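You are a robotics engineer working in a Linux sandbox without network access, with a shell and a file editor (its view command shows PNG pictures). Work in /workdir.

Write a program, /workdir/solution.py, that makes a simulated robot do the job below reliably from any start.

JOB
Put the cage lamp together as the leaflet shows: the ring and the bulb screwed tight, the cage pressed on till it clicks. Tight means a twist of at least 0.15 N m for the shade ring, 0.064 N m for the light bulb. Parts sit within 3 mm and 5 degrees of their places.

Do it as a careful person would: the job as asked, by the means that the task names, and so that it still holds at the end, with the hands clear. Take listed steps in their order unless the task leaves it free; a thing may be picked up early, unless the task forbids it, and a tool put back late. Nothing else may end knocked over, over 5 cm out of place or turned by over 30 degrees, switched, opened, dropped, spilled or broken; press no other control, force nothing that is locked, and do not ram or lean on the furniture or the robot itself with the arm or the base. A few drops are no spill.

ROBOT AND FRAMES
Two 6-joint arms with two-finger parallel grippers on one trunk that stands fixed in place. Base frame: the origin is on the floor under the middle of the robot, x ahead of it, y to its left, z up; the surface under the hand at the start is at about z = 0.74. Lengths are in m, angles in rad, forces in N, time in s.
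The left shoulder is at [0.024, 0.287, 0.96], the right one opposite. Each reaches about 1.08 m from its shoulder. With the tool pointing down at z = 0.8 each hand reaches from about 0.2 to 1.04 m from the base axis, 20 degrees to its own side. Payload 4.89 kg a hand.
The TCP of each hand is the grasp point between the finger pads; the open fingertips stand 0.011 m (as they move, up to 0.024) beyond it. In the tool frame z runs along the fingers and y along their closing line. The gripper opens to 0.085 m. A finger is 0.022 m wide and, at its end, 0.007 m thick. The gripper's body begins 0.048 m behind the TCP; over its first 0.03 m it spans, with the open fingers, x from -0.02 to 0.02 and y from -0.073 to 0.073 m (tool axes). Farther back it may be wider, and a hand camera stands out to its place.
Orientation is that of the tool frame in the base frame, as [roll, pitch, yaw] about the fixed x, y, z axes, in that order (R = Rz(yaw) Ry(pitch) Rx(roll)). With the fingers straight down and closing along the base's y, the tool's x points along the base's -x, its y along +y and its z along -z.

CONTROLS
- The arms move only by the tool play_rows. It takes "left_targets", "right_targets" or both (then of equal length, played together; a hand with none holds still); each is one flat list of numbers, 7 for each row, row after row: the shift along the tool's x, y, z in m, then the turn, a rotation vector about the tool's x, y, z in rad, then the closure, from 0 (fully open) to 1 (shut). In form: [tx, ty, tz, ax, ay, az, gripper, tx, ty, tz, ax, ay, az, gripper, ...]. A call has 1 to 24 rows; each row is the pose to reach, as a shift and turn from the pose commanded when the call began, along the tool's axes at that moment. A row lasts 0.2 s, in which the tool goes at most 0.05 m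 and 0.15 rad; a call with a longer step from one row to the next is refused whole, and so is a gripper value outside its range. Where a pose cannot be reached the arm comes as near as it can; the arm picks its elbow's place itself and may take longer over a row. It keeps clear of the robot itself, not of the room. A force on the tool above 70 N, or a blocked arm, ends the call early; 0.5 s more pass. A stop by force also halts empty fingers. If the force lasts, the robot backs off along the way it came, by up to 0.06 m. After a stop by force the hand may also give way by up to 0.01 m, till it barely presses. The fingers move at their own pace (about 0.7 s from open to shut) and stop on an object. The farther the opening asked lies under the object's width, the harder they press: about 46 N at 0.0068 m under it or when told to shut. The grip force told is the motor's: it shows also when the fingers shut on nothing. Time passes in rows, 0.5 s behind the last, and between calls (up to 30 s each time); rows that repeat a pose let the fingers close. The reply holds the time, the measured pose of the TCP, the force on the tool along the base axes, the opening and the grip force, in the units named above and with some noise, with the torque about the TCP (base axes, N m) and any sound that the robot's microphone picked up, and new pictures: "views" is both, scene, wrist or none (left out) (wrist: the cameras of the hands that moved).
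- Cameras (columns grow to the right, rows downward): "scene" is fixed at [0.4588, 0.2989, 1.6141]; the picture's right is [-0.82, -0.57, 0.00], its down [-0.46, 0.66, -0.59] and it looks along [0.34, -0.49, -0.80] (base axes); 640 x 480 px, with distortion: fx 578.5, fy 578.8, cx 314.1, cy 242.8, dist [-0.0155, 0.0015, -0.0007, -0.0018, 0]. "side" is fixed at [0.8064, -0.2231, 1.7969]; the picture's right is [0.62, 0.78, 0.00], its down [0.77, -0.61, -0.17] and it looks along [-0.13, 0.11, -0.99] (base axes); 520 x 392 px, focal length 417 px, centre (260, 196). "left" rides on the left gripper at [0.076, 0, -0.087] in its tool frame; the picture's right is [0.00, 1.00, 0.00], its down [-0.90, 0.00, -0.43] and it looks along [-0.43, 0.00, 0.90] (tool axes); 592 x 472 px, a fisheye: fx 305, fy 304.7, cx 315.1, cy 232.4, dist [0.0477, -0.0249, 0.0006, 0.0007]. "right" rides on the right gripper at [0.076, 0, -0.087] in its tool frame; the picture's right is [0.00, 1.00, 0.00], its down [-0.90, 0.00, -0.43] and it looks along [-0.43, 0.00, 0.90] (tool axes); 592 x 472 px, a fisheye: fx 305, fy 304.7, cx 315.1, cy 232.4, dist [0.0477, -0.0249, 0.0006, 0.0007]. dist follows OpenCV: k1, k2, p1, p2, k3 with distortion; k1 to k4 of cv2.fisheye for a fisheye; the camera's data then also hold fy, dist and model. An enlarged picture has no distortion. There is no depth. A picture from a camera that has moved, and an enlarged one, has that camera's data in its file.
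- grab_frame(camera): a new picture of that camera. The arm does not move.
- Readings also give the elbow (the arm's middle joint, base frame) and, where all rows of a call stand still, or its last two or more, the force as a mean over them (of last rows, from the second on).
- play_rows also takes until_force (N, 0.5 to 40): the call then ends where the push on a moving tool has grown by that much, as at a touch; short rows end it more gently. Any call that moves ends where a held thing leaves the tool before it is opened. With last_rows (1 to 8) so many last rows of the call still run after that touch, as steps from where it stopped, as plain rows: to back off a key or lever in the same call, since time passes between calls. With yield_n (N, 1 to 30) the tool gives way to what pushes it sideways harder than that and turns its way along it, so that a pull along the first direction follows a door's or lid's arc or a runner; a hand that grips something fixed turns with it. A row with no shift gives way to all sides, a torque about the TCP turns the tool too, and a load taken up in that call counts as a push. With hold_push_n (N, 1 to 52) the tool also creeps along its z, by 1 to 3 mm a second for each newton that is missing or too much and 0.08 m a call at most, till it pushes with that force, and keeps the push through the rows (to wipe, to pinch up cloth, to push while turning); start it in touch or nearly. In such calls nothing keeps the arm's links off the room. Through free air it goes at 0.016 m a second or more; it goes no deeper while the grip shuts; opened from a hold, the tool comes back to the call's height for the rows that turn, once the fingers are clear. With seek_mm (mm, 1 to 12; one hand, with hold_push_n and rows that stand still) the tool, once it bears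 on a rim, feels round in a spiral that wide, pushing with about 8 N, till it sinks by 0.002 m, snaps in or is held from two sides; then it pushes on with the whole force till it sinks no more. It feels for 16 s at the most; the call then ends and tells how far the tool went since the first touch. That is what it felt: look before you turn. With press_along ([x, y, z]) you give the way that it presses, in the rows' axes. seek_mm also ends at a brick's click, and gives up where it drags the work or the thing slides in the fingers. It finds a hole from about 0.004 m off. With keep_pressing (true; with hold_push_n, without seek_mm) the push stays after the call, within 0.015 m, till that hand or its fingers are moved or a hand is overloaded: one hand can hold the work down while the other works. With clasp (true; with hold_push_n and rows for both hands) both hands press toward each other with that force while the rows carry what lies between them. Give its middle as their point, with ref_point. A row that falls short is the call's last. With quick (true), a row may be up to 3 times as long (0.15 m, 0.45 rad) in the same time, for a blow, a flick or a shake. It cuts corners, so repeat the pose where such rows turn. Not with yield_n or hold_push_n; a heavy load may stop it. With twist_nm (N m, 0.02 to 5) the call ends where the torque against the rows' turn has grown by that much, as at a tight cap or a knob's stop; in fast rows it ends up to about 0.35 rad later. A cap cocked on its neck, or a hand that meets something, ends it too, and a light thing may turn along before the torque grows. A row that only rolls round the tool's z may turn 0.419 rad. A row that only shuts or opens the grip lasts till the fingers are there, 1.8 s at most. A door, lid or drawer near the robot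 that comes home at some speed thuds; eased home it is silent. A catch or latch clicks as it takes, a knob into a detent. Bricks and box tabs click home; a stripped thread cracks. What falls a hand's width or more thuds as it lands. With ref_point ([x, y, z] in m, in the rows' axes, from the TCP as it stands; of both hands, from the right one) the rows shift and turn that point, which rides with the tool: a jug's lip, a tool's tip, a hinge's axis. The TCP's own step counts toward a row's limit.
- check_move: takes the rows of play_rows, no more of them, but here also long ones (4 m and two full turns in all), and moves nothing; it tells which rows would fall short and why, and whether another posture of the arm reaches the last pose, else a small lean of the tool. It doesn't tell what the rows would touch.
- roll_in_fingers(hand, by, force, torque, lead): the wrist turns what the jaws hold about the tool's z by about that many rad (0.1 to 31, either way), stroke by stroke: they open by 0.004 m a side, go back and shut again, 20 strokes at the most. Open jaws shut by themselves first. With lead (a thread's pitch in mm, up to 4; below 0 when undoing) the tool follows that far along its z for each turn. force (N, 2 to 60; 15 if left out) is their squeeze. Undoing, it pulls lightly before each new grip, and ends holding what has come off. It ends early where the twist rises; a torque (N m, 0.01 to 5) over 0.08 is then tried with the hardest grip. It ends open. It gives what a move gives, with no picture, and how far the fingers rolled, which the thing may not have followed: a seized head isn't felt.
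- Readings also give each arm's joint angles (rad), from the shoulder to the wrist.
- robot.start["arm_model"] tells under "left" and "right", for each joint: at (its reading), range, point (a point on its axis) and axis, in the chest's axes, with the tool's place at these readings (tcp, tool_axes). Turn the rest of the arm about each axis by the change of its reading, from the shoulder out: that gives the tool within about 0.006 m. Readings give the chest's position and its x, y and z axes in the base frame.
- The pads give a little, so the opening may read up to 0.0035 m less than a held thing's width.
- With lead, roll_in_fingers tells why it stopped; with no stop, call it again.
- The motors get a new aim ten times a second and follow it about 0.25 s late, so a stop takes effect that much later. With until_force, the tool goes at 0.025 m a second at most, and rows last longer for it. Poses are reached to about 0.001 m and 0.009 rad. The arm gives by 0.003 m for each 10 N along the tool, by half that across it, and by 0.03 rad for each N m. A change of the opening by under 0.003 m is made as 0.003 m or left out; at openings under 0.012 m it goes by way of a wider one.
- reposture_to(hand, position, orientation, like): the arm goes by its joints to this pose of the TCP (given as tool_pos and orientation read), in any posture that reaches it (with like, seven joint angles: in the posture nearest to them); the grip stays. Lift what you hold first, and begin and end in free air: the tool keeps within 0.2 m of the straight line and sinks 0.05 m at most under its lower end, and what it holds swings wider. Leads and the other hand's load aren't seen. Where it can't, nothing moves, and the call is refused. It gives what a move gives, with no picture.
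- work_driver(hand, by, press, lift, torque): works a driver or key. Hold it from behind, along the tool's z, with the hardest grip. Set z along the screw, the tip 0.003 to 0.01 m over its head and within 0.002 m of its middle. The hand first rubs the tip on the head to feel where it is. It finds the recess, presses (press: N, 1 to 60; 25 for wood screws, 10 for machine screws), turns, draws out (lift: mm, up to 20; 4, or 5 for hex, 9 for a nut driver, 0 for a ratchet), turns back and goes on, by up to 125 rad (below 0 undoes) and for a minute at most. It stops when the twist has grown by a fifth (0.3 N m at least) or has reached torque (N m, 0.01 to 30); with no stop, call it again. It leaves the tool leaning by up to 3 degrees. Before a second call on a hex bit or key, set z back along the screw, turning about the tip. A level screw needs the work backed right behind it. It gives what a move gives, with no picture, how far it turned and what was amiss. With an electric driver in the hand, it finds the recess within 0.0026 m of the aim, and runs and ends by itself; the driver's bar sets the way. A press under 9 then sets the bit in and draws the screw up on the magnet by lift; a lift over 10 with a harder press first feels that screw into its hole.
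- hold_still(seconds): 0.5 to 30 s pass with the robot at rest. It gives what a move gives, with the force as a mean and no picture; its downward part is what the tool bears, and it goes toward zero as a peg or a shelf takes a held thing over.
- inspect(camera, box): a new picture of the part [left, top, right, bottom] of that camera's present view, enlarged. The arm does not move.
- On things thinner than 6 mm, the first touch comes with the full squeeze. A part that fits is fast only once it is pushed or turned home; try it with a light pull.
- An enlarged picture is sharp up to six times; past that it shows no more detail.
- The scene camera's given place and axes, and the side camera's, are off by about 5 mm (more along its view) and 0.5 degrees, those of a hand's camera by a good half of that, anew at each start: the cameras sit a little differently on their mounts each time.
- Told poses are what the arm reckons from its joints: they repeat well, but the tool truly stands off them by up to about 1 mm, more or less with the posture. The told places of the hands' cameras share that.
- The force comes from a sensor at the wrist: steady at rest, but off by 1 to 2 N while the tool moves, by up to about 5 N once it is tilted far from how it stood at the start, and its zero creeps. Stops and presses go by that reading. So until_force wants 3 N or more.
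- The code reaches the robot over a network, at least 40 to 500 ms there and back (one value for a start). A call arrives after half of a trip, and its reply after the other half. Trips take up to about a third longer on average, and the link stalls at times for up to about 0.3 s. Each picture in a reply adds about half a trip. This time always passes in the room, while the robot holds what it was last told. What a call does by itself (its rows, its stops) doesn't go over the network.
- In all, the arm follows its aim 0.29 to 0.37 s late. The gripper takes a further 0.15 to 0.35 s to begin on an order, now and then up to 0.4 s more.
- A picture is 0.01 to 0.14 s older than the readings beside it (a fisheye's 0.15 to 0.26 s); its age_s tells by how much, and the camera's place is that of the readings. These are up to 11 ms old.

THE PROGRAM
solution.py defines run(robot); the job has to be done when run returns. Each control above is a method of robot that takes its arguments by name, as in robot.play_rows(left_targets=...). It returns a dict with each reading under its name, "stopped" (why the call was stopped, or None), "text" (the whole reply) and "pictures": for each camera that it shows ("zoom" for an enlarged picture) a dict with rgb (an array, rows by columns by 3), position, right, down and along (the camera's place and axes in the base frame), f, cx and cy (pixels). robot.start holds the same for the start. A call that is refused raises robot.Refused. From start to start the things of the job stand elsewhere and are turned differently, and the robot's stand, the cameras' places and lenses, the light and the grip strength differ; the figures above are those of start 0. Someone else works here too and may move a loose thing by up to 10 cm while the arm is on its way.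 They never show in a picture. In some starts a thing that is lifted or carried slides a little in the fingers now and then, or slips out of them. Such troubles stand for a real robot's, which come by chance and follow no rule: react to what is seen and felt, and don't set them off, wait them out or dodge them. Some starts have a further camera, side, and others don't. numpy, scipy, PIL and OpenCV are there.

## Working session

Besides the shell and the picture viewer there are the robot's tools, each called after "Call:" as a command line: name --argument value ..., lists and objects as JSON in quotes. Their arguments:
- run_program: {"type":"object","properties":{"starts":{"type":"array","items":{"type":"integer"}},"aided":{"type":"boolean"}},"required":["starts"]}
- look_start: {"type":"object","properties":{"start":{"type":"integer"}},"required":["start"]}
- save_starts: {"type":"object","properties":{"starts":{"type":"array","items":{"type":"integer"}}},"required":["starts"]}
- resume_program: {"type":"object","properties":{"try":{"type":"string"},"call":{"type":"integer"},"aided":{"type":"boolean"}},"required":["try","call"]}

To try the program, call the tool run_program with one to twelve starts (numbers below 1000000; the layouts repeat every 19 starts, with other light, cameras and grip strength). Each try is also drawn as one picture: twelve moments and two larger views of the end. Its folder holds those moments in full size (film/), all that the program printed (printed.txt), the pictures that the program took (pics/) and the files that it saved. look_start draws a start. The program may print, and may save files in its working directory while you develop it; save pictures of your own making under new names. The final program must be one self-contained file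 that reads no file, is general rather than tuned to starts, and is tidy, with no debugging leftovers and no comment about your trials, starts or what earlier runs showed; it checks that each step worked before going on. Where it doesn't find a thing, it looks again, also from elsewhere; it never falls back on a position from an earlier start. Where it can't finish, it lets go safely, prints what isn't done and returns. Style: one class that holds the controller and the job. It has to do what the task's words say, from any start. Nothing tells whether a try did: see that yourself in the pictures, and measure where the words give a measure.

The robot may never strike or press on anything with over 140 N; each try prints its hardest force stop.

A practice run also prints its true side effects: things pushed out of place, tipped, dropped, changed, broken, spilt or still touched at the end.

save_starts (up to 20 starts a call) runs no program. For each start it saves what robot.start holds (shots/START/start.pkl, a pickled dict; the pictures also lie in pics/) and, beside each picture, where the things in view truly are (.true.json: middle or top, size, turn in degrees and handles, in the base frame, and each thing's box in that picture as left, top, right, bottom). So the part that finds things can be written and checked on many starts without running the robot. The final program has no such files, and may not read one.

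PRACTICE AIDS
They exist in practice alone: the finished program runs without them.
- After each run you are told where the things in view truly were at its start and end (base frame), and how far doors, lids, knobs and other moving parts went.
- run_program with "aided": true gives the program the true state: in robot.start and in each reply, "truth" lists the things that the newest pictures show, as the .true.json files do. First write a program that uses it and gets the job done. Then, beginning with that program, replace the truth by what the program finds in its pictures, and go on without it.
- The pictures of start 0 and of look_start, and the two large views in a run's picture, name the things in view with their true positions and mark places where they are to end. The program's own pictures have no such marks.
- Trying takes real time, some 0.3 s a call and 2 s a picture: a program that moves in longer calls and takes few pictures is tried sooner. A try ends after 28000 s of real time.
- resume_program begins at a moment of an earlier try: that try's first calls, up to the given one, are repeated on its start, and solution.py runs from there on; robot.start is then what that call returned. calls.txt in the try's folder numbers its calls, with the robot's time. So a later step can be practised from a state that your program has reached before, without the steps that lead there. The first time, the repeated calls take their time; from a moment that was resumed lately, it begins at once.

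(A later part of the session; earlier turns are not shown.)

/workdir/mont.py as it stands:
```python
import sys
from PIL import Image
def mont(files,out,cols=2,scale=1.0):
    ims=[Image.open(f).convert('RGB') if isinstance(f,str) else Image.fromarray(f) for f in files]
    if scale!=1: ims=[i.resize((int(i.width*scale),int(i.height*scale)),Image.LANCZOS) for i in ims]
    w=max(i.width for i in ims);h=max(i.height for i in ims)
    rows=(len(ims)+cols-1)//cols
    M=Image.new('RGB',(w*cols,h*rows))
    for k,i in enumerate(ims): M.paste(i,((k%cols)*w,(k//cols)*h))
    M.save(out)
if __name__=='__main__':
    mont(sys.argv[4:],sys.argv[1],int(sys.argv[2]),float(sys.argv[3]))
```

View /workdir/v/a.png

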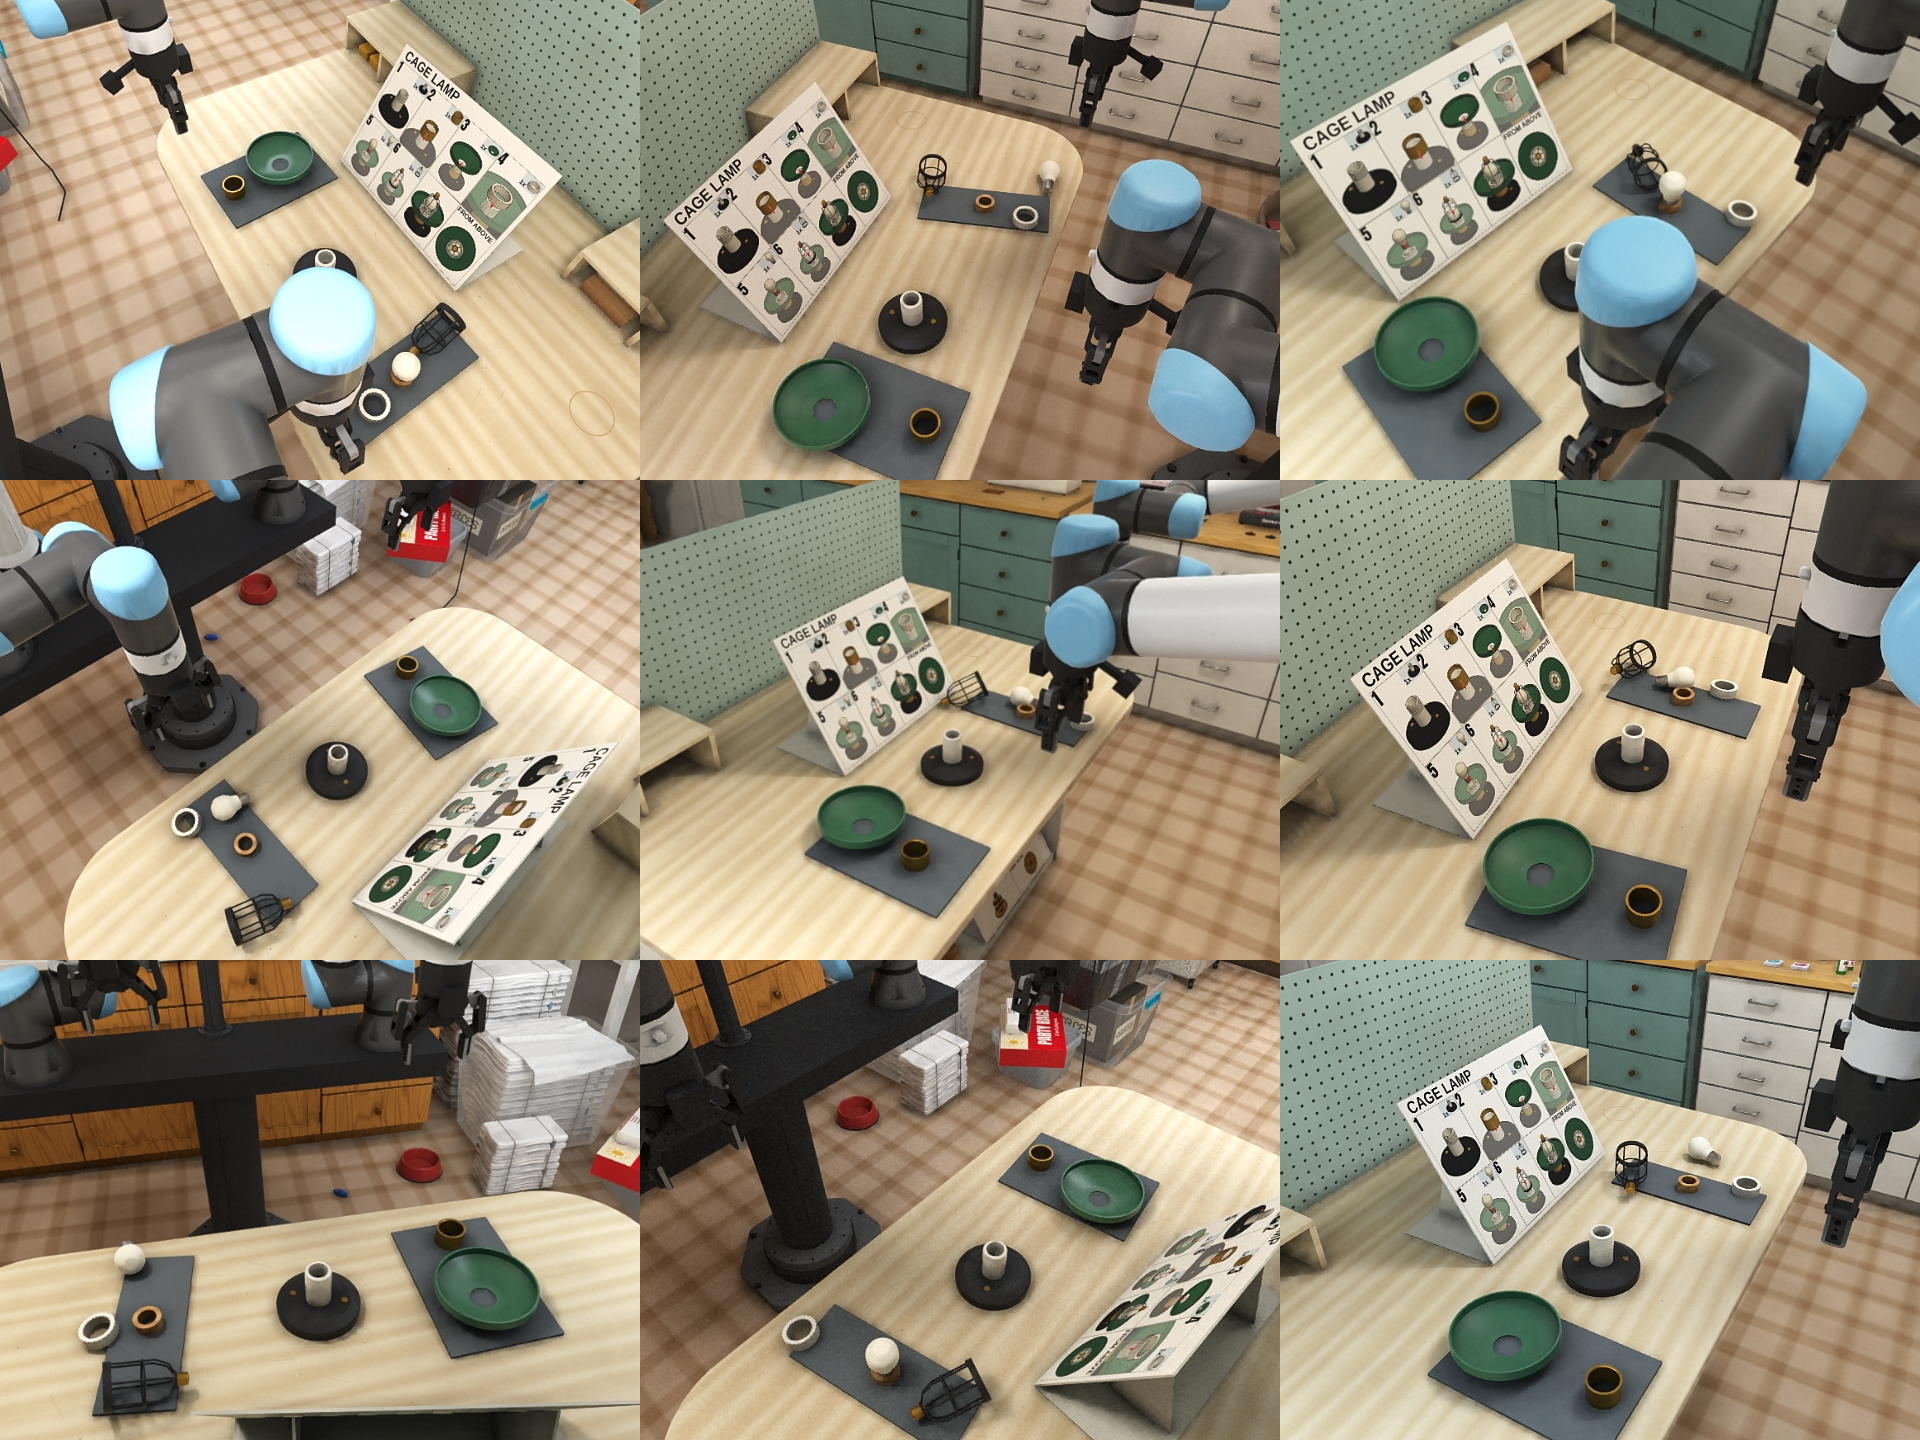

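View /workdir/v/b.png

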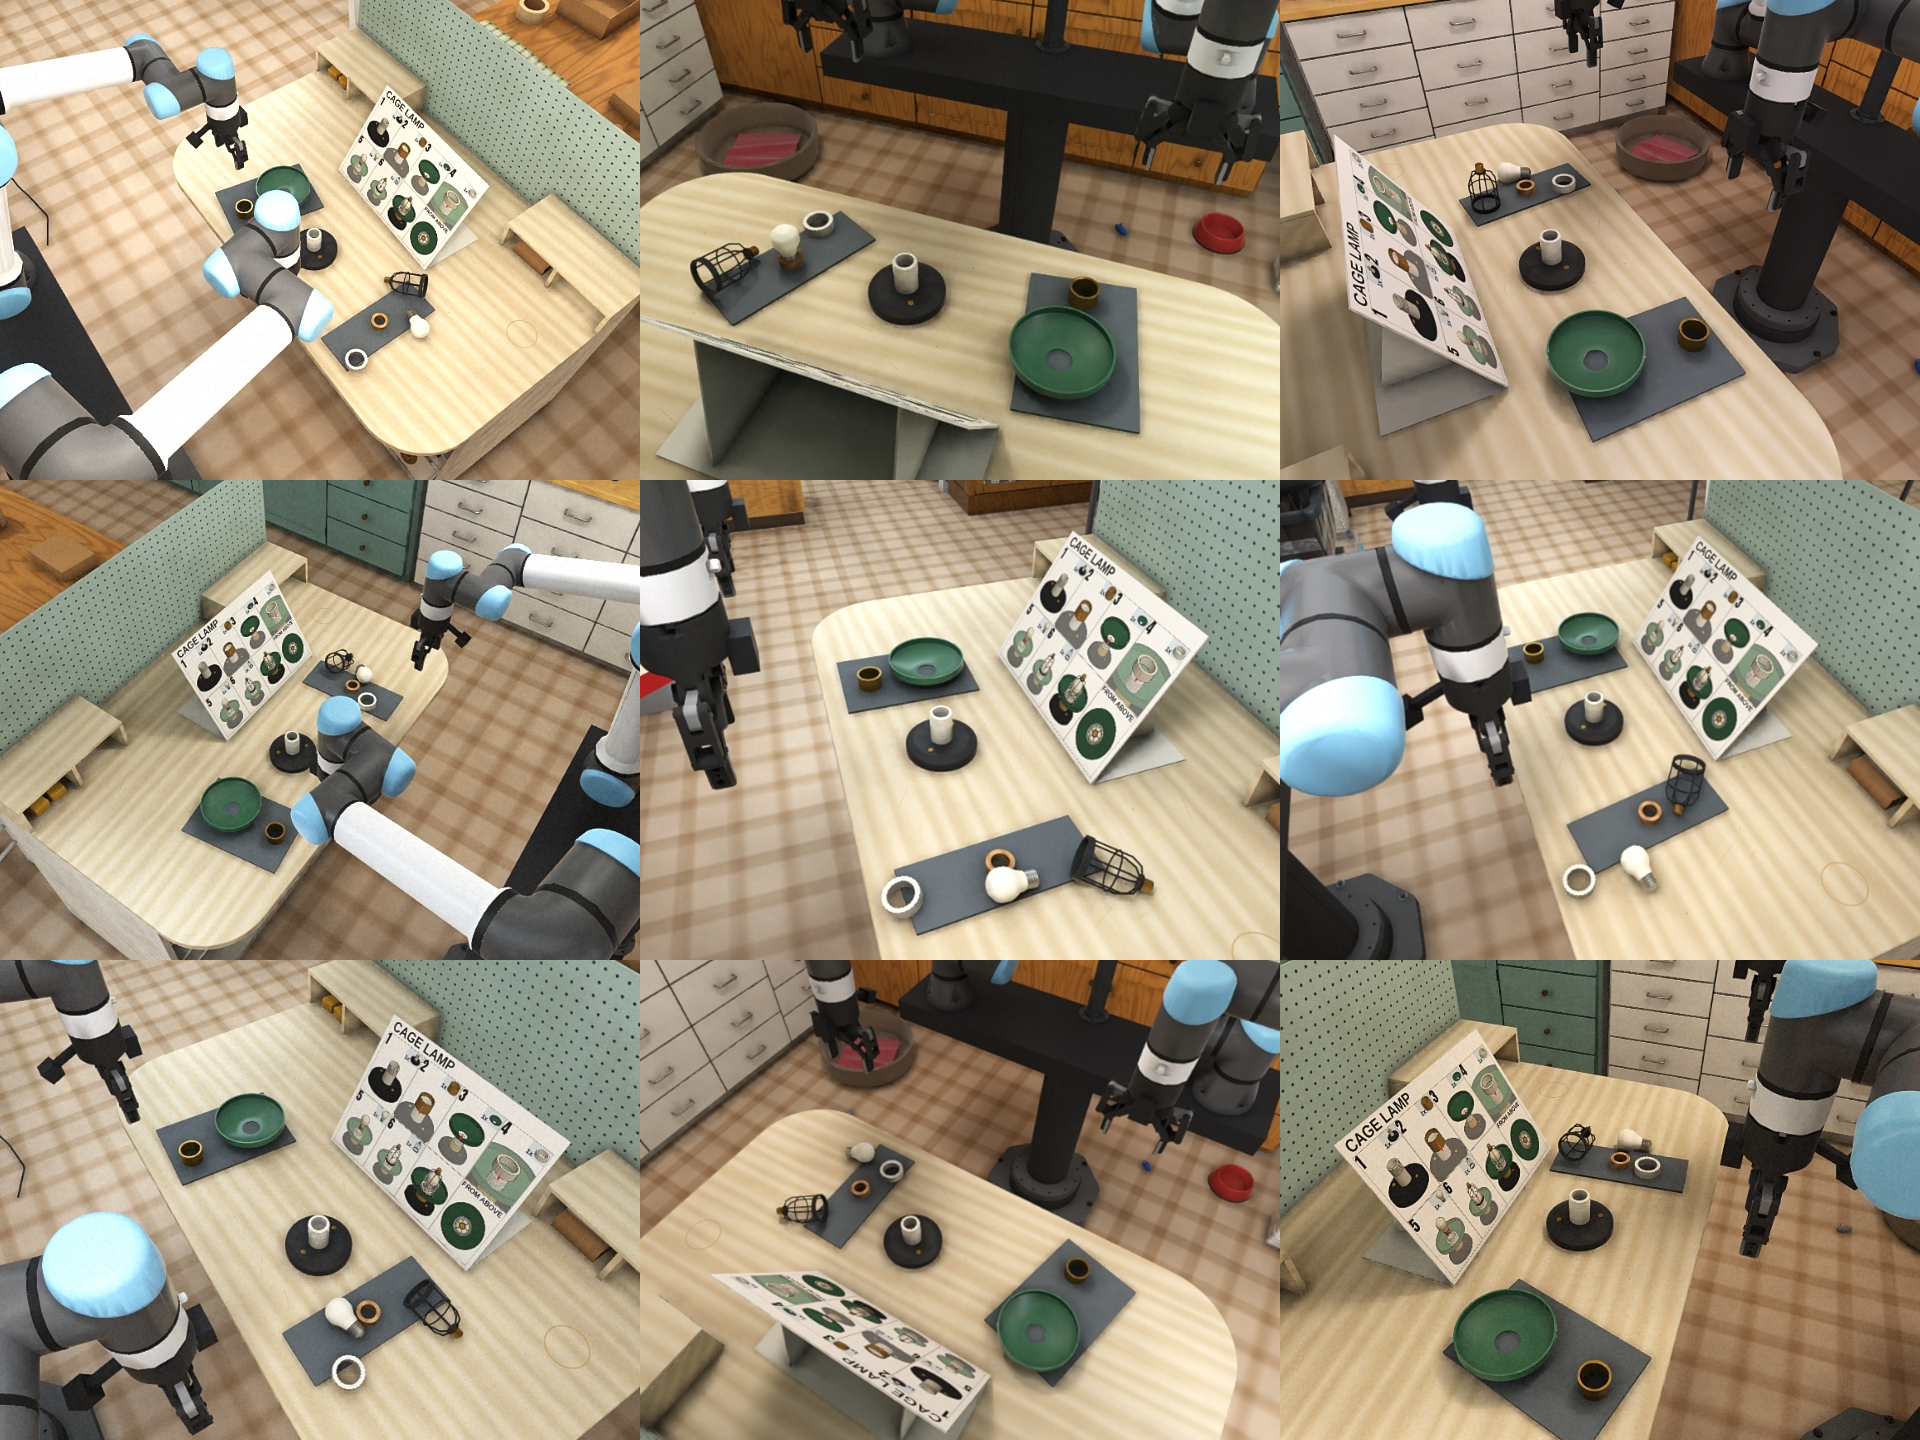

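```bash
cd /workdir; mkdir -p dev; cat > dev/lib.py <<'EOF'
import numpy as np, cv2
from scipy.spatial.transform import Rotation as Rot
np.set_printoptions(precision=4,suppress=True,linewidth=200)
def unit(v): v=np.asarray(v,float); return v/np.linalg.norm(v)
def rv(v): return Rot.from_rotvec(v).as_matrix()
def frame(z,xhint):
    z=unit(z); x=unit(np.asarray(xhint,float)-z*np.dot(xhint,z)); return np.column_stack([x,np.cross(z,x),z])
def down(yaw=0): return frame([0,0,-1],[-np.cos(yaw),-np.sin(yaw),0])
class Dev:
    def __init__(s,robot):
        s.r=robot; s.last=robot.start; s.grip={'left':0.,'right':0.}
        for h in s.grip:
            if robot.start[h+'_grip_force']>5: s.grip[h]=1.
            else: s.grip[h]=float(np.clip(1-robot.start[h+'_width']/0.085,0,1))
        s.truth={}
        s.upd(robot.start)
    def upd(s,r):
        if 'left_tool_pos' in r: s.last=r
        for t in r.get('truth',[]) or []: s.truth[t['name']]=t
        return r
    def pose(s,h): return np.array(s.last[h+'_tool_pos']),Rot.from_euler('xyz',s.last[h+'_orientation']).as_matrix()
    def brief(s,h,tag=''):
        r=s.last
        extra=[l for l in r['text'].split('\n') if not l.startswith(('left_','right_','chest','clock'))]
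        print(tag,'t=%.1f'%r['clock'],h,r[h+'_tool_pos'],r[h+'_orientation'],'F',r[h+'_contact_force'],'T',r[h+'_torque'],'w',r[h+'_width'],'g',r[h+'_grip_force'],r['stopped'],[e[:300] for e in extra if not e.startswith('truth')])
    def move(s,h,p=None,R=None,g=None,step=0.04,turn=0.13,hold=0,**kw):
        p0,R0=s.pose(h)
        p=p0 if p is None else np.asarray(p,float); R=R0 if R is None else R
        if g is not None: s.grip[h]=g
        w=Rot.from_matrix(R0.T@R).as_rotvec()
        n=max(1,int(np.ceil(max(np.linalg.norm(p-p0)/step,np.linalg.norm(w)/turn))))
        P=[(p0+(p-p0)*k/n,R0@rv(w*k/n)) for k in range(1,n+1)]+[(p,R)]*hold
        while P:
            ch,P=P[:24],P[24:]
            rows=[]
            for q,Q in ch: rows+=list(R0.T@(q-p0))+list(Rot.from_matrix(R0.T@Q).as_rotvec())+[s.grip[h]]
            r=s.upd(s.r.play_rows(**{h+'_targets':[float(x) for x in rows]},**kw))
            p0,R0=ch[-1]
            if r['stopped']: break
        return r
    def rel(s,h,d,**kw): return s.move(h,s.pose(h)[0]+np.array(d),**kw)
    def width(s,h,w,**kw): return s.move(h,g=float(np.clip(1-w/0.085,0,1)),**kw)
    def cam(s,name):
        return s.upd(s.r.grab_frame(camera=name))['pictures'][name]
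    def zoom(s,name,pic,P,rad):
        c=project(pic,np.array(P)[None])[0]; d=np.linalg.norm(np.array(P)-pic['position']); k=pic['f']*rad/d
        H,W=pic['rgb'].shape[:2]
        b=[max(0,c[0]-k*W/H),max(0,c[1]-k),min(W,c[0]+k*W/H),min(H,c[1]+k)]
        return s.upd(s.r.inspect(camera=name,box=[int(round(x)) for x in b]))['pictures']['zoom']
def project(pic,P):
    A=np.array([pic['right'],pic['down'],pic['along']])
    q=(P-pic['position'])@A.T
    x,y=q[...,0]/q[...,2],q[...,1]/q[...,2]
    m=pic.get('model')
    if m=='fisheye':
        r=np.hypot(q[...,0],q[...,1])+1e-12; t=np.arctan2(r,q[...,2]); k=pic['dist']
        td=t*(1+k[0]*t**2+k[1]*t**4+k[2]*t**6+k[3]*t**8); x,y=q[...,0]/r*td,q[...,1]/r*td
    elif m=='radial':
        k1,k2,p1,p2,k3=pic['dist']; r2=x*x+y*y; f=1+k1*r2+k2*r2**2+k3*r2**3
        x,y=x*f+2*p1*x*y+p2*(r2+2*x*x),y*f+p1*(r2+2*y*y)+2*p2*x*y
    return np.stack([pic['f']*x+pic['cx'],pic.get('fy',pic['f'])*y+pic['cy']],-1)
EOF
cat > solution.py <<'EOF'
import sys,os
print(os.getcwd(),os.listdir('.'))
sys.path.insert(0,'/workdir/dev')
from lib import *
def run(robot):
    d=Dev(robot)
    T=d.truth
    print([m for m in dir(robot) if not m.startswith('_')])
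    cage=np.array(T['wire cage']['centre']); base=np.array(T['lamp base']['centre'])
    for h,names in (('right',['wire cage','light bulb','shade ring','lamp base']),('left',['brass sleeve','enamel shade'])):
        for n in names:
            c=np.array(T[n]['centre'])
            for tilt in (0.0,0.6):
                R=frame([np.sin(tilt),0,-np.cos(tilt)],[-1,0,0])
                along=R@np.array([-0.43,0,0.9]); campos=c-(0.25 if tilt==0 else 0.28)*(along if tilt else R@np.array([-0.1,0,1]))
                p=campos-R@np.array([0.076,0,-0.087])
                d.move(h,p,R,hold=1); d.brief(h,n)
                pic=d.cam(h)
                z=d.zoom(h,pic,c,0.06 if n not in('enamel shade','lamp base') else 0.09)
        d.move(h,robot.start[h+'_tool_pos'],down())
    print(d.last['text'])
EOF
```

```text
(no output)
```

Call:
run_program --starts '[12]' --aided true

```text
start 12: the program ran to its end; ended at 35 s after 38 calls; force stops 0; side effects: none; picture: runs/003_start12/film.png
truly, at the start (base frame, m): lamp base middle [0.876, 0.088, 0.781], turned 111.0 degrees; brass sleeve middle [0.738, 0.363, 0.761], turned -92.0 degrees; enamel shade middle [0.902, 0.326, 0.764], turned 70.0 degrees; shade ring middle [0.747, -0.143, 0.755], turned 77.0 degrees; light bulb middle [0.838, -0.23, 0.762], turned 162.0 degrees; wire cage middle [0.933, -0.156, 0.8], turned 6.0 degrees; shade board middle [0.828, 0.359, 0.743], turned -92.0 degrees; bulb board middle [0.834, -0.166, 0.752], turned -84.0 degrees
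truly, at the end (base frame, m): lamp base middle [0.876, 0.088, 0.781], turned 111.0 degrees; brass sleeve middle [0.738, 0.363, 0.761], turned -92.0 degrees; enamel shade middle [0.902, 0.326, 0.764], turned 70.0 degrees; shade ring middle [0.747, -0.143, 0.755], turned 77.0 degrees; light bulb middle [0.838, -0.23, 0.762], turned 162.0 degrees; wire cage middle [0.933, -0.156, 0.8], turned 6.0 degrees; shade board middle [0.828, 0.359, 0.743], turned -92.0 degrees; bulb board middle [0.834, -0.166, 0.752], turned -84.0 degrees
ght [0.7979, -0.1425, 0.9182] [3.14, 0.0, 3.14] F [-0.1, 0.3, -0.2] T [-0.04, 0.0, -0.01] w 0.0851 g 0.1 None ["right joints allow a turn about the tool's z of: [2.793, -3.142]"]
shade ring t=14.0 right [0.6177, -0.1442, 0.8655] [3.142, 0.599, 3.142] F [1.7, -1.0, -0.2] T [0.14, 0.21, 0.11] w 0.0851 g 0.1 None ["right joints allow a turn about the tool's z of: [2.793, -3.316]"]
lamp base t=17.1 right [0.864, 0.0426, 0.9276] [-3.141, 0.124, -3.14] F [0.6, 0.1, -0.2] T [0.01, 0.09, 0.0] w 0.0851 g 0.0 None ['right hand out of reach, approached as far as the arm can: row 9 (row 9: joint 3 at its end (1 is at the shoulder); short by 0.04 m and 0.07 rad)', "right joints allow a turn about the tool's z of: [2.618, -3.316]"]
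lamp base t=19.3 right [0.7463, 0.0881, 0.893] [-3.14, 0.6, -3.136] F [1.5, -0.4, -0.1] T [0.08, 0.2, 0.07] w 0.0851 g 0.0 None ["right joints allow a turn about the tool's z of: [2.443, -3.491]"]
brass sleeve t=24.1 left [0.7888, 0.3632, 0.9234] [-3.141, 0.0, -3.142] F [0.3, -0.1, -0.2] T [0.0, 0.04, 0.02] w 0.0851 g 0.0 None ["left joints allow a turn about the tool's z of: [2.967, -3.142]"]
brass sleeve t=26.3 left [0.6081, 0.3626, 0.873] [-3.14, 0.602, -3.14] F [0.3, -1.2, -0.8] T [0.15, -0.07, 0.04] w 0.0851 g 0.0 None ["left joints allow a turn about the tool's z of: [2.793, -3.142]"]
enamel shade t=29.5 left [0.953, 0.326, 0.9256] [-3.14, -0.001, -3.142] F [0.5, 0.0, 0.3] T [-0.01, 0.07, 0.01] w 0.0851 g 0.0 None ["left joints allow a turn about the tool's z of: [2.967, -2.967]"]
enamel shade t=33.0 left [0.7729, 0.3258, 0.8749] [3.142, 0.599, -3.14] F [0.1, -1.4, -1.3] T [0.18, -0.14, 0.07] w 0.0851 g 0.0 None ["left joints allow a turn about the tool's z of: [2.967, -2.967]"]
clock: 35.0
left_tool_pos: [0.6324, 0.3131, 0.9971]
left_orientation: [3.138, 0.007, 3.14]
left_contact_force: [0.5, 0.0, -0.3]
left_torque: [-0.01, 0.08, -0.01]
left_width: 0.0851
left_grip_force: 0.1
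left_joint angles: [-0.047, 0.23, 0.0, 1.691, 1.93, 1.574, -0.047]
left_elbow: [0.1572, 0.4182, 1.374]
right_tool_pos: [0.6537, -0.2236, 1.0155]
right_orientation: [3.138, 0.0, 3.138]
right_contact_force: [0.4, 0.4, -0.8]
right_torque: [-0.06, 0.06, 0.01]
right_width: 0.0851
right_grip_force: 0.1
right_joint angles: [0.103, 0.318, 0.0, 1.527, 1.845, 1.567, 0.105]
right_elbow: [0.1919, -0.3989, 1.364]
left joints allow a turn about the tool's z of: [2.967, -2.967]
chest position: [0.0001, 0.0, 0.9599]
chest axes: [[1.0, 0.0, 0.0], [0.0, 1.0, 0.0], [0.0, 0.0, 1.0]]
```

```bash
cd /workdir; P=runs/003_start12; head -c 1500 $P/printed.txt; ls $P/pics | grep png | tr '\n' ' '; python3 mont.py v/a.png 3 1 $P/pics/*_zoom.png
```

```text
/workdir/runs/003_start12 ['.link', 'solution.py', 'printed.txt', 'pics']
['Refused', 'start']
wire cage t=2.6 right [0.9103, -0.1709, 0.9742] [-3.141, 0.002, -3.142] F [0.4, 0.6, -0.6] T [-0.09, 0.05, 0.0] w 0.0851 g 0.0 None ['right hand out of reach, approached as far as the arm can: row 8 (row 8: joint 3 at its end (1 is at the shoulder); short by 0.037 m and 0.0 rad)', "right joints allow a turn about the tool's z of: [2.793, -3.142]"]
wire cage t=5.0 right [0.8038, -0.1556, 0.9112] [3.14, 0.601, -3.141] F [1.4, -1.0, -0.1] T [0.14, 0.18, 0.11] w 0.0851 g 0.0 None ["right joints allow a turn about the tool's z of: [2.793, -3.142]"]
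light bulb t=7.2 right [0.8891, -0.2307, 0.9246] [-3.138, 0.0, -3.14] F [0.0, 0.3, -0.7] T [-0.05, 0.01, 0.0] w 0.0851 g 0.0 None ["right joints allow a turn about the tool's z of: [2.967, -2.967]"]
light bulb t=9.6 right [0.7079, -0.2295, 0.8741] [3.138, 0.599, 3.138] F [1.7, -0.6, -0.2] T [0.09, 0.23, 0.07] w 0.0851 g 0.0 None ["right joints allow a turn about the tool's z of: [2.967, -3.142]"]
shade ring t=11.8 right [0.7979, -0.1425, 0.9182] [3.14, 0.0, 3.14] F [-0.1, 0.3, -0.2] T [-0.04, 0.0, -0.01] w 0.0851 g 0.1 None ["right joints allow a turn about the tool's z of: [2.793, -3.142]"]
shade ring t=14.0 right [0.6177, -0.1442, 0.8655] [3.142, 0.599, 3.142] F [1.7, -1.0, -0.2] T [0.14, 0.21, 0.11] w 0.0851 g 0.1 None ["right joints allow a turn about the tool's z of: [2.793, -3.316]"]
lamp base t=17.1 right [0.864, 0.0426, 0.9276] [-3.141000_left.png 000_right.png 000_scene.png 000_side.png 002_right.png 003_zoom.png 006_right.png 007_zoom.png 009_right.png 010_zoom.png 012_right.png 013_zoom.png 016_right.png 017_zoom.png 019_right.png 020_zoom.png 023_right.png 024_zoom.png 026_right.png 027_zoom.png 031_left.png 032_zoom.png 034_left.png 035_zoom.png 038_left.png 039_zoom.png 041_left.png 042_zoom.png 
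```

View /workdir/v/a.png

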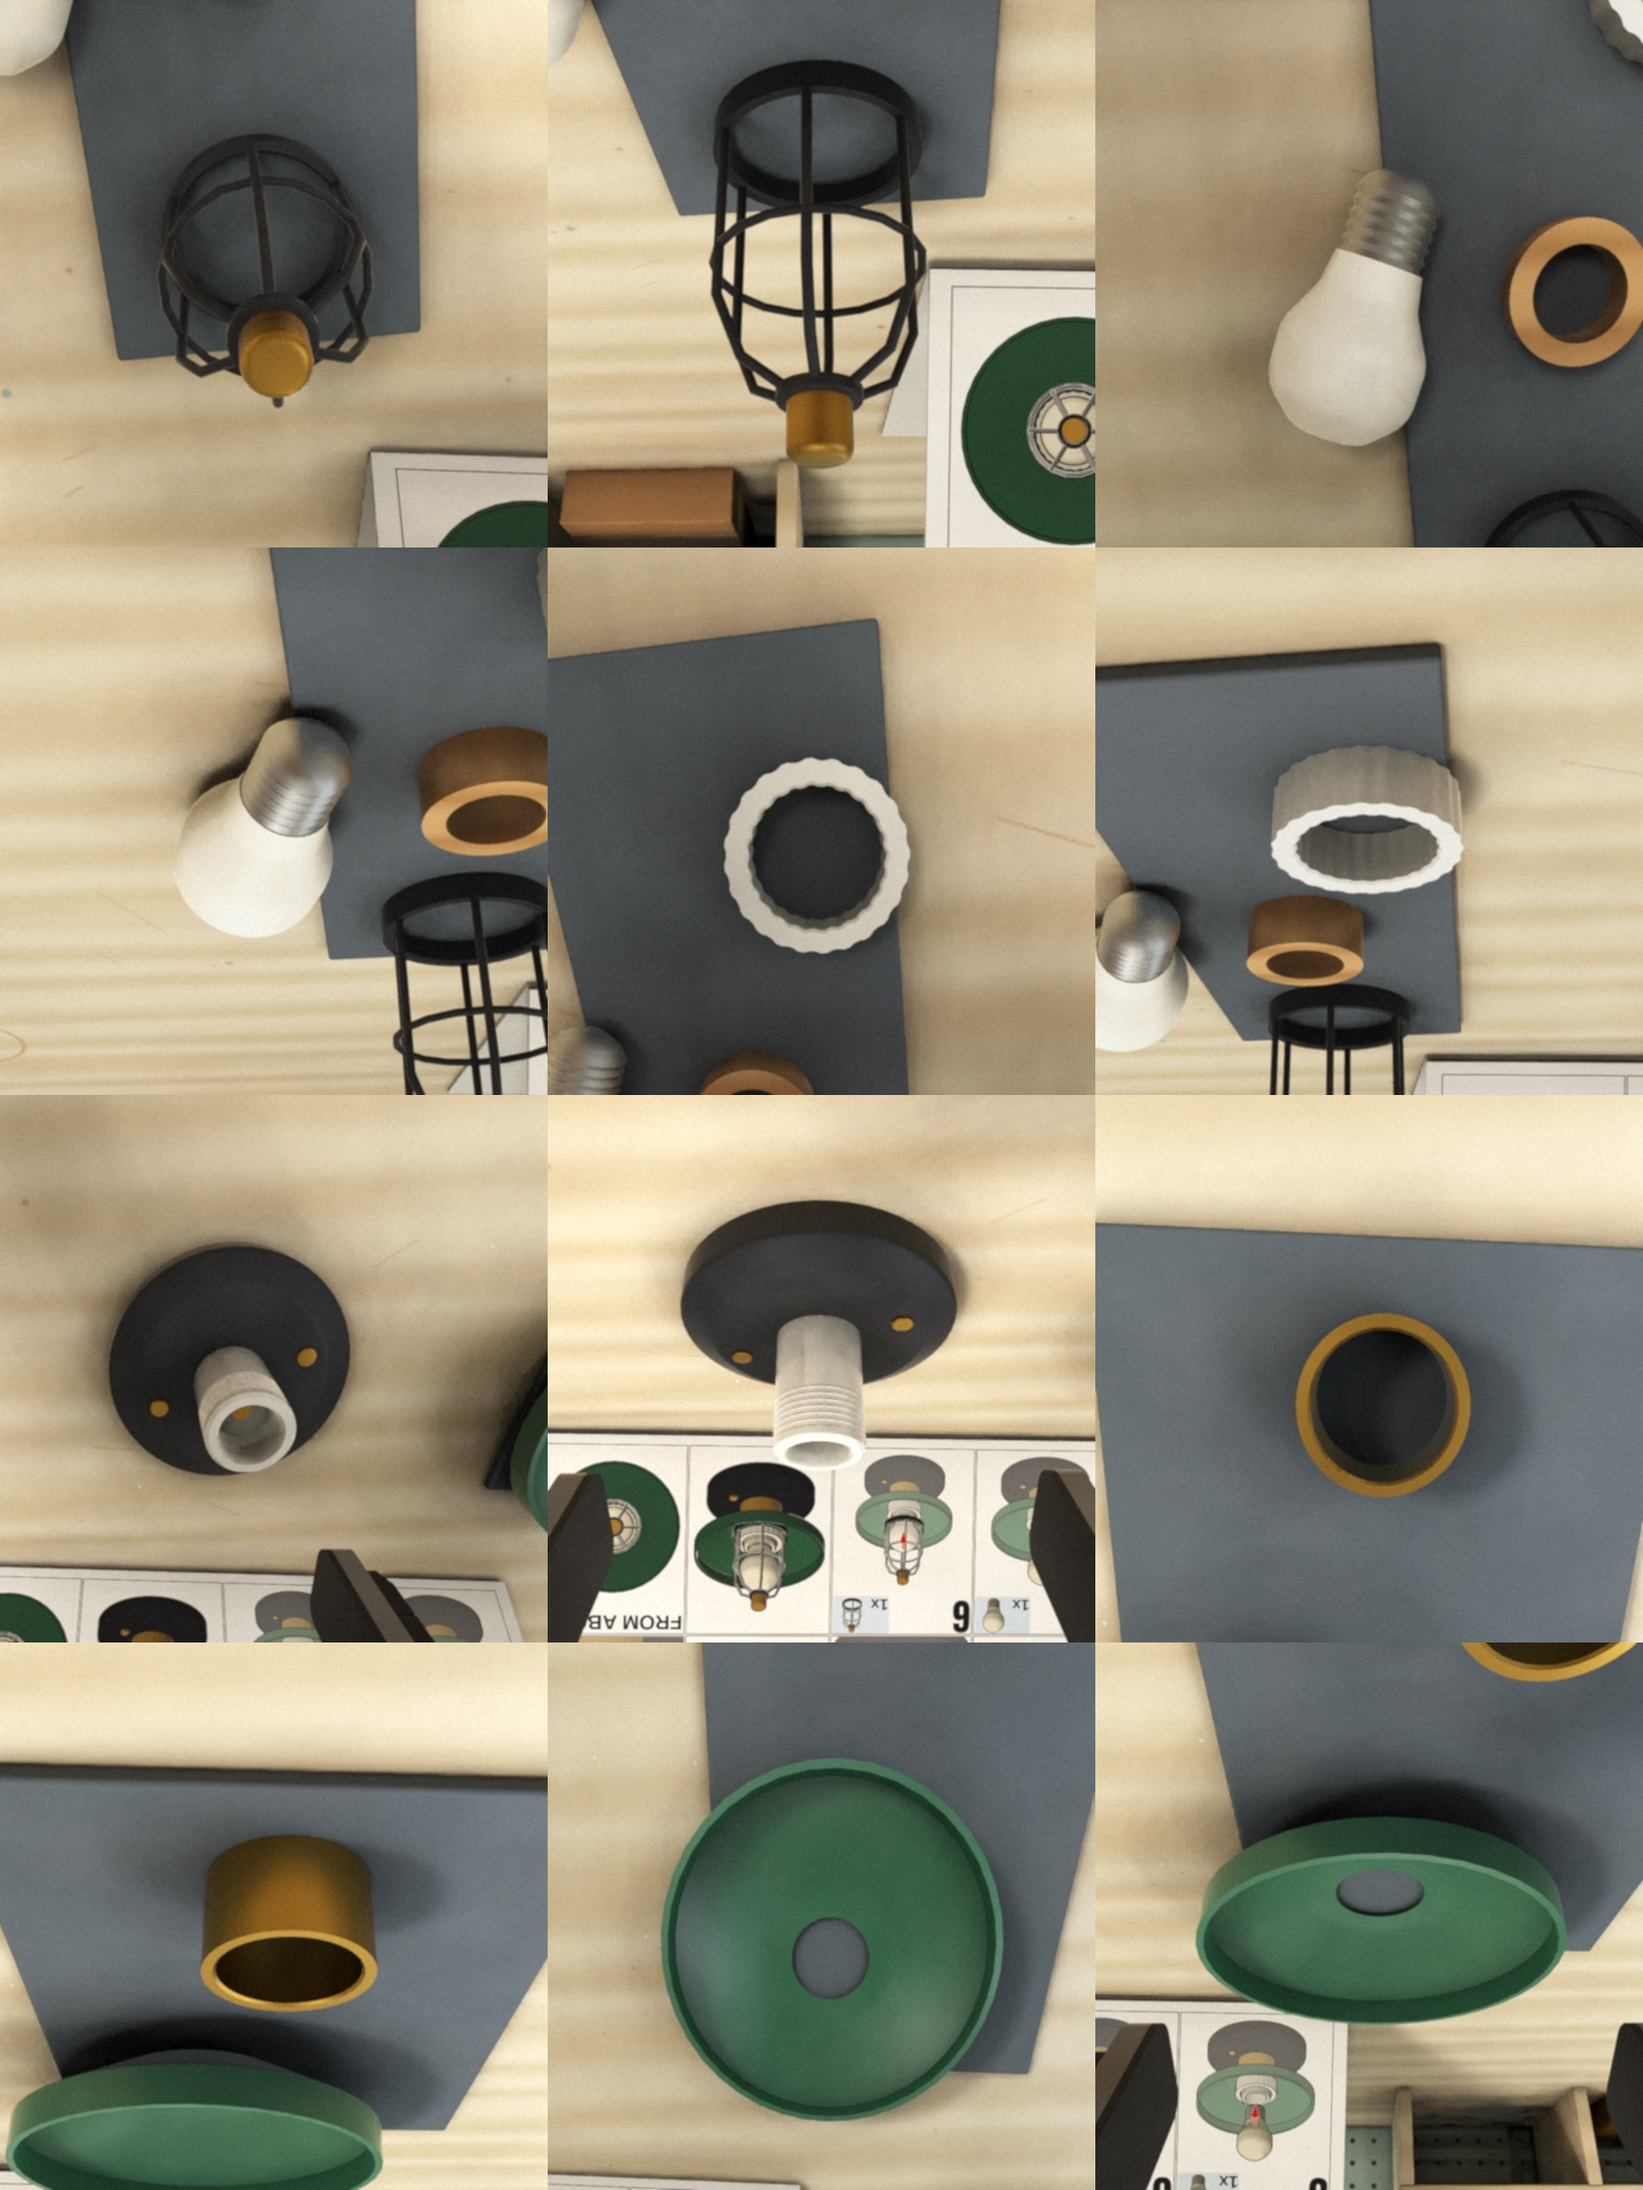

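```bash
cd /workdir; cat > dev/io_.py <<'EOF'
import json,numpy as np,cv2,glob
from PIL import Image
from lib import *
def load(path):
    path=path.replace('.png','')
    p=json.load(open(path+'.json'))
    for k in('position','right','down','along'): p[k]=np.array(p[k])
    p['rgb']=np.array(Image.open(path+'.png').convert('RGB')); return p
def ortho(pic,o,u,v,half,res):
    g=np.arange(-half,half,res); U,V=np.meshgrid(g,g)
    P=np.array(o)+U[...,None]*np.array(u)+V[...,None]*np.array(v)
    m=project(pic,P).astype(np.float32)
    return cv2.remap(pic['rgb'],m[...,0],m[...,1],cv2.INTER_CUBIC)
def grid(im,half,res,step=0.005):
    im=im.copy(); o=im.copy()
    for k in range(-int(half/step),int(half/step)+1):
        x=int(round((k*step+half)/res)); c=(255,0,0) if k==0 else (0,120,255) if k%2==0 else (0,220,220)
        cv2.line(o,(x,0),(x,im.shape[0]),c,1); cv2.line(o,(0,x),(im.shape[1],x),c,1)
    return cv2.addWeighted(im,0.6,o,0.4,0)
EOF
cat > /tmp/m.py <<'EOF'
import sys; sys.path.insert(0,'/workdir/dev'); sys.path.insert(0,'/workdir')
from io_ import *
from mont import mont
from scipy.optimize import least_squares
P='runs/003_start12/pics/'
def circ(pic,c,r,tol):
    c=np.array(c,float)
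    for it in range(4):
        a=np.linspace(0,2*np.pi,120,endpoint=False); n=np.stack([np.cos(a),np.sin(a),0*a],1)
        s=np.arange(-tol,tol,0.00005)
        m=project(pic,c+n[:,None]*(r+s)[None,:,None]).astype(np.float32)
        I=cv2.remap(cv2.GaussianBlur(pic['rgb'].astype(np.float32),(0,0),0.8),m[...,0],m[...,1],cv2.INTER_CUBIC)
        g=np.linalg.norm(np.gradient(I,axis=1),axis=2); d=s[g.argmax(1)]
        f=least_squares(lambda x:n[:,:2]@x[:2]+x[2]-d,[0,0,0],loss='cauchy',f_scale=0.0003).x
        c[:2]+=f[:2]; r+=f[2]; tol=max(0.001,tol*0.7)
    return c,round(r,5)
for name,f,c,rs in [('ring','017',[0.747,-0.143,0.764],[0.0265,0.0195]),('sock','024',[0.876,0.088,0.822],[0.0195,0.0145]),('sleeve','032',[0.738,0.363,0.776],[0.0245,0.0205]),('shade','039',[0.902,0.326,0.783],[0.078,0.074]),('hole','039',[0.902,0.326,0.749],[0.0205]),('holder','010',[0.834,-0.166,0.764],[0.021,0.0138])]:
    pic=load(P+f+'_zoom')
    for r in rs: print(name,circ(pic,c,r,0.003))
ims=[]
ims.append(grid(ortho(load(P+'007_zoom'),[0.933,-0.156,0.80],[0,-1,0],[0,0,-1],0.07,0.0002),0.07,0.0002))
ax=np.array([np.cos(np.radians(-18)),np.sin(np.radians(-18)),0])
ims.append(grid(ortho(load(P+'010_zoom'),[0.838,-0.23,0.762],np.cross([0,0,1],ax),-ax,0.07,0.0002),0.07,0.0002))
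mont(ims,'v/a.png',2)
EOF
python3 /tmp/m.py
```

```text
ring (array([ 0.75  , -0.1446,  0.764 ]), np.float64(0.02669))
ring (array([ 0.7499, -0.1445,  0.764 ]), np.float64(0.01975))
sock (array([0.8766, 0.0858, 0.822 ]), np.float64(0.01912))
sock (array([0.8774, 0.0864, 0.822 ]), np.float64(0.01415))
sleeve (array([0.74  , 0.3652, 0.776 ]), np.float64(0.02298))
sleeve (array([0.7385, 0.3637, 0.776 ]), np.float64(0.02093))
shade (array([0.9055, 0.3291, 0.783 ]), np.float64(0.07656))
shade (array([0.9048, 0.3269, 0.783 ]), np.float64(0.07462))
hole (array([0.9048, 0.3307, 0.749 ]), np.float64(0.02044))
holder (array([ 0.8362, -0.168 ,  0.764 ]), np.float64(0.02074))
holder (array([ 0.8362, -0.168 ,  0.764 ]), np.float64(0.01382))
```

View /workdir/v/a.png

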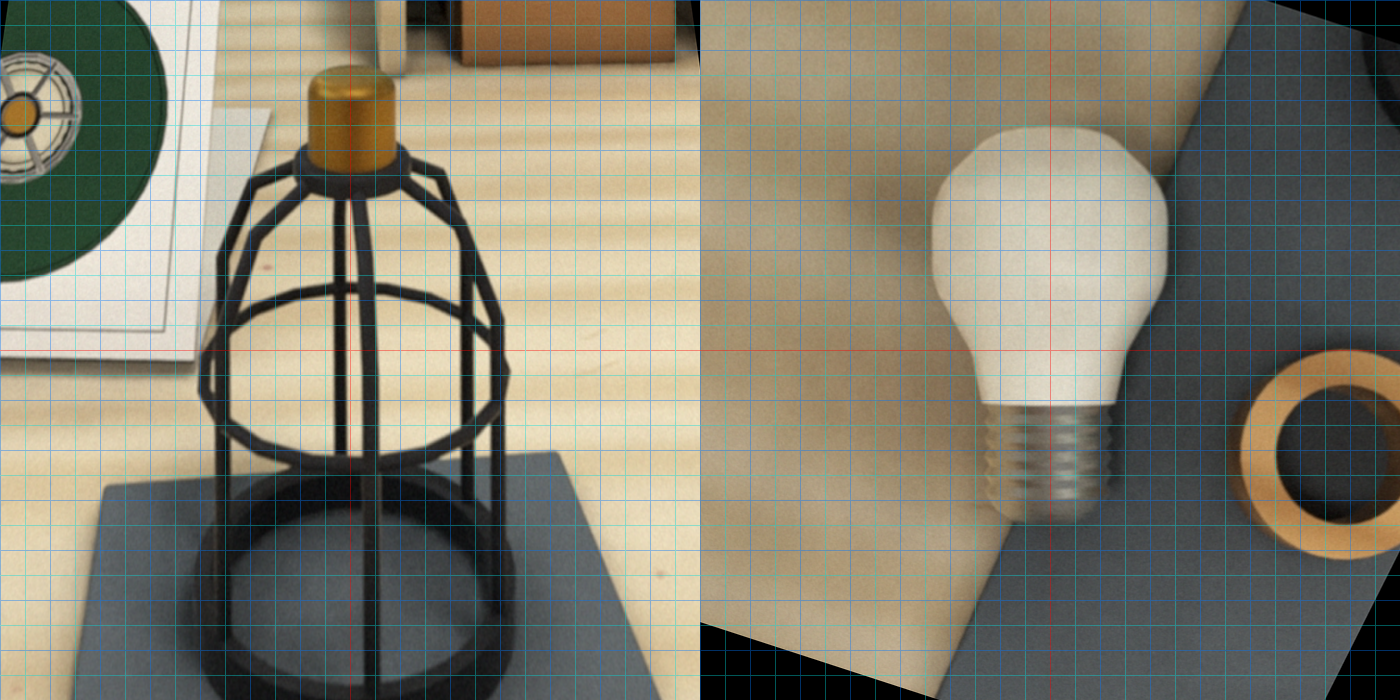

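```bash
cd /workdir; cat > solution.py <<'EOF'
import sys,os
sys.path.insert(0,'/workdir/dev')
from lib import *
def run(robot):
    d=Dev(robot); T=d.truth
    C=lambda n:np.array(T[n]['centre'])
    def tr(*ns):
        d.cam('side')
        for n in ns: print('   TRUE',n,T[n]['centre'],T[n]['yaw'],T[n]['tilt'])
    b=C('lamp base'); h='left'
    d.move(h,[b[0],b[1]+0.05,0.9],down(),g=1); d.move(h,[b[0],b[1]+0.05,0.80],hold=1); d.brief(h,'beside')
    d.move(h,[b[0],b[1]+0.02,0.80],step=0.003,until_force=8); d.brief(h,'push'); d.upd(robot.hold_still(seconds=0.5)); d.brief(h)
    d.rel(h,[0,0.02,0]); d.rel(h,[0,0,0.1],g=0); tr('lamp base')
    b=C('lamp base')
    s=C('brass sleeve')
    d.move(h,[s[0],s[1],0.86],down(),g=0.15); d.move(h,[s[0],s[1],0.772],hold=1); d.brief(h,'at sleeve')
    d.move(h,g=1,views='wrist'); d.brief(h,'grip')
    d.move(h,[s[0],s[1],0.87]); tr('brass sleeve')
    d.move(h,[b[0],b[1],0.86],hold=2,views='wrist'); d.brief(h,'over'); tr('brass sleeve')
    d.move(h,[b[0],b[1],0.78],step=0.004,until_force=5); d.brief(h,'down'); tr('brass sleeve','lamp base')
    d.width(h,0.07); d.rel(h,[0,0,0.08]); tr('brass sleeve','lamp base')
    s=C('enamel shade')
    R=down(-np.pi/2); off=np.array([-0.076,0,0])
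    d.move(h,[s[0]-0.076,s[1],0.88],R,g=0.7); d.move(h,[s[0]-0.076,s[1],0.785],hold=1); d.brief(h,'at shade')
    d.move(h,g=1,views='both'); d.brief(h,'grip'); tr('enamel shade')
    d.move(h,[s[0]-0.076,s[1],0.885],hold=2); d.brief(h,'lift'); tr('enamel shade')
    d.move(h,[b[0]-0.076,b[1],0.885],hold=2,views='both'); d.brief(h,'over'); tr('enamel shade')
EOF
```

```text
(no output)
```

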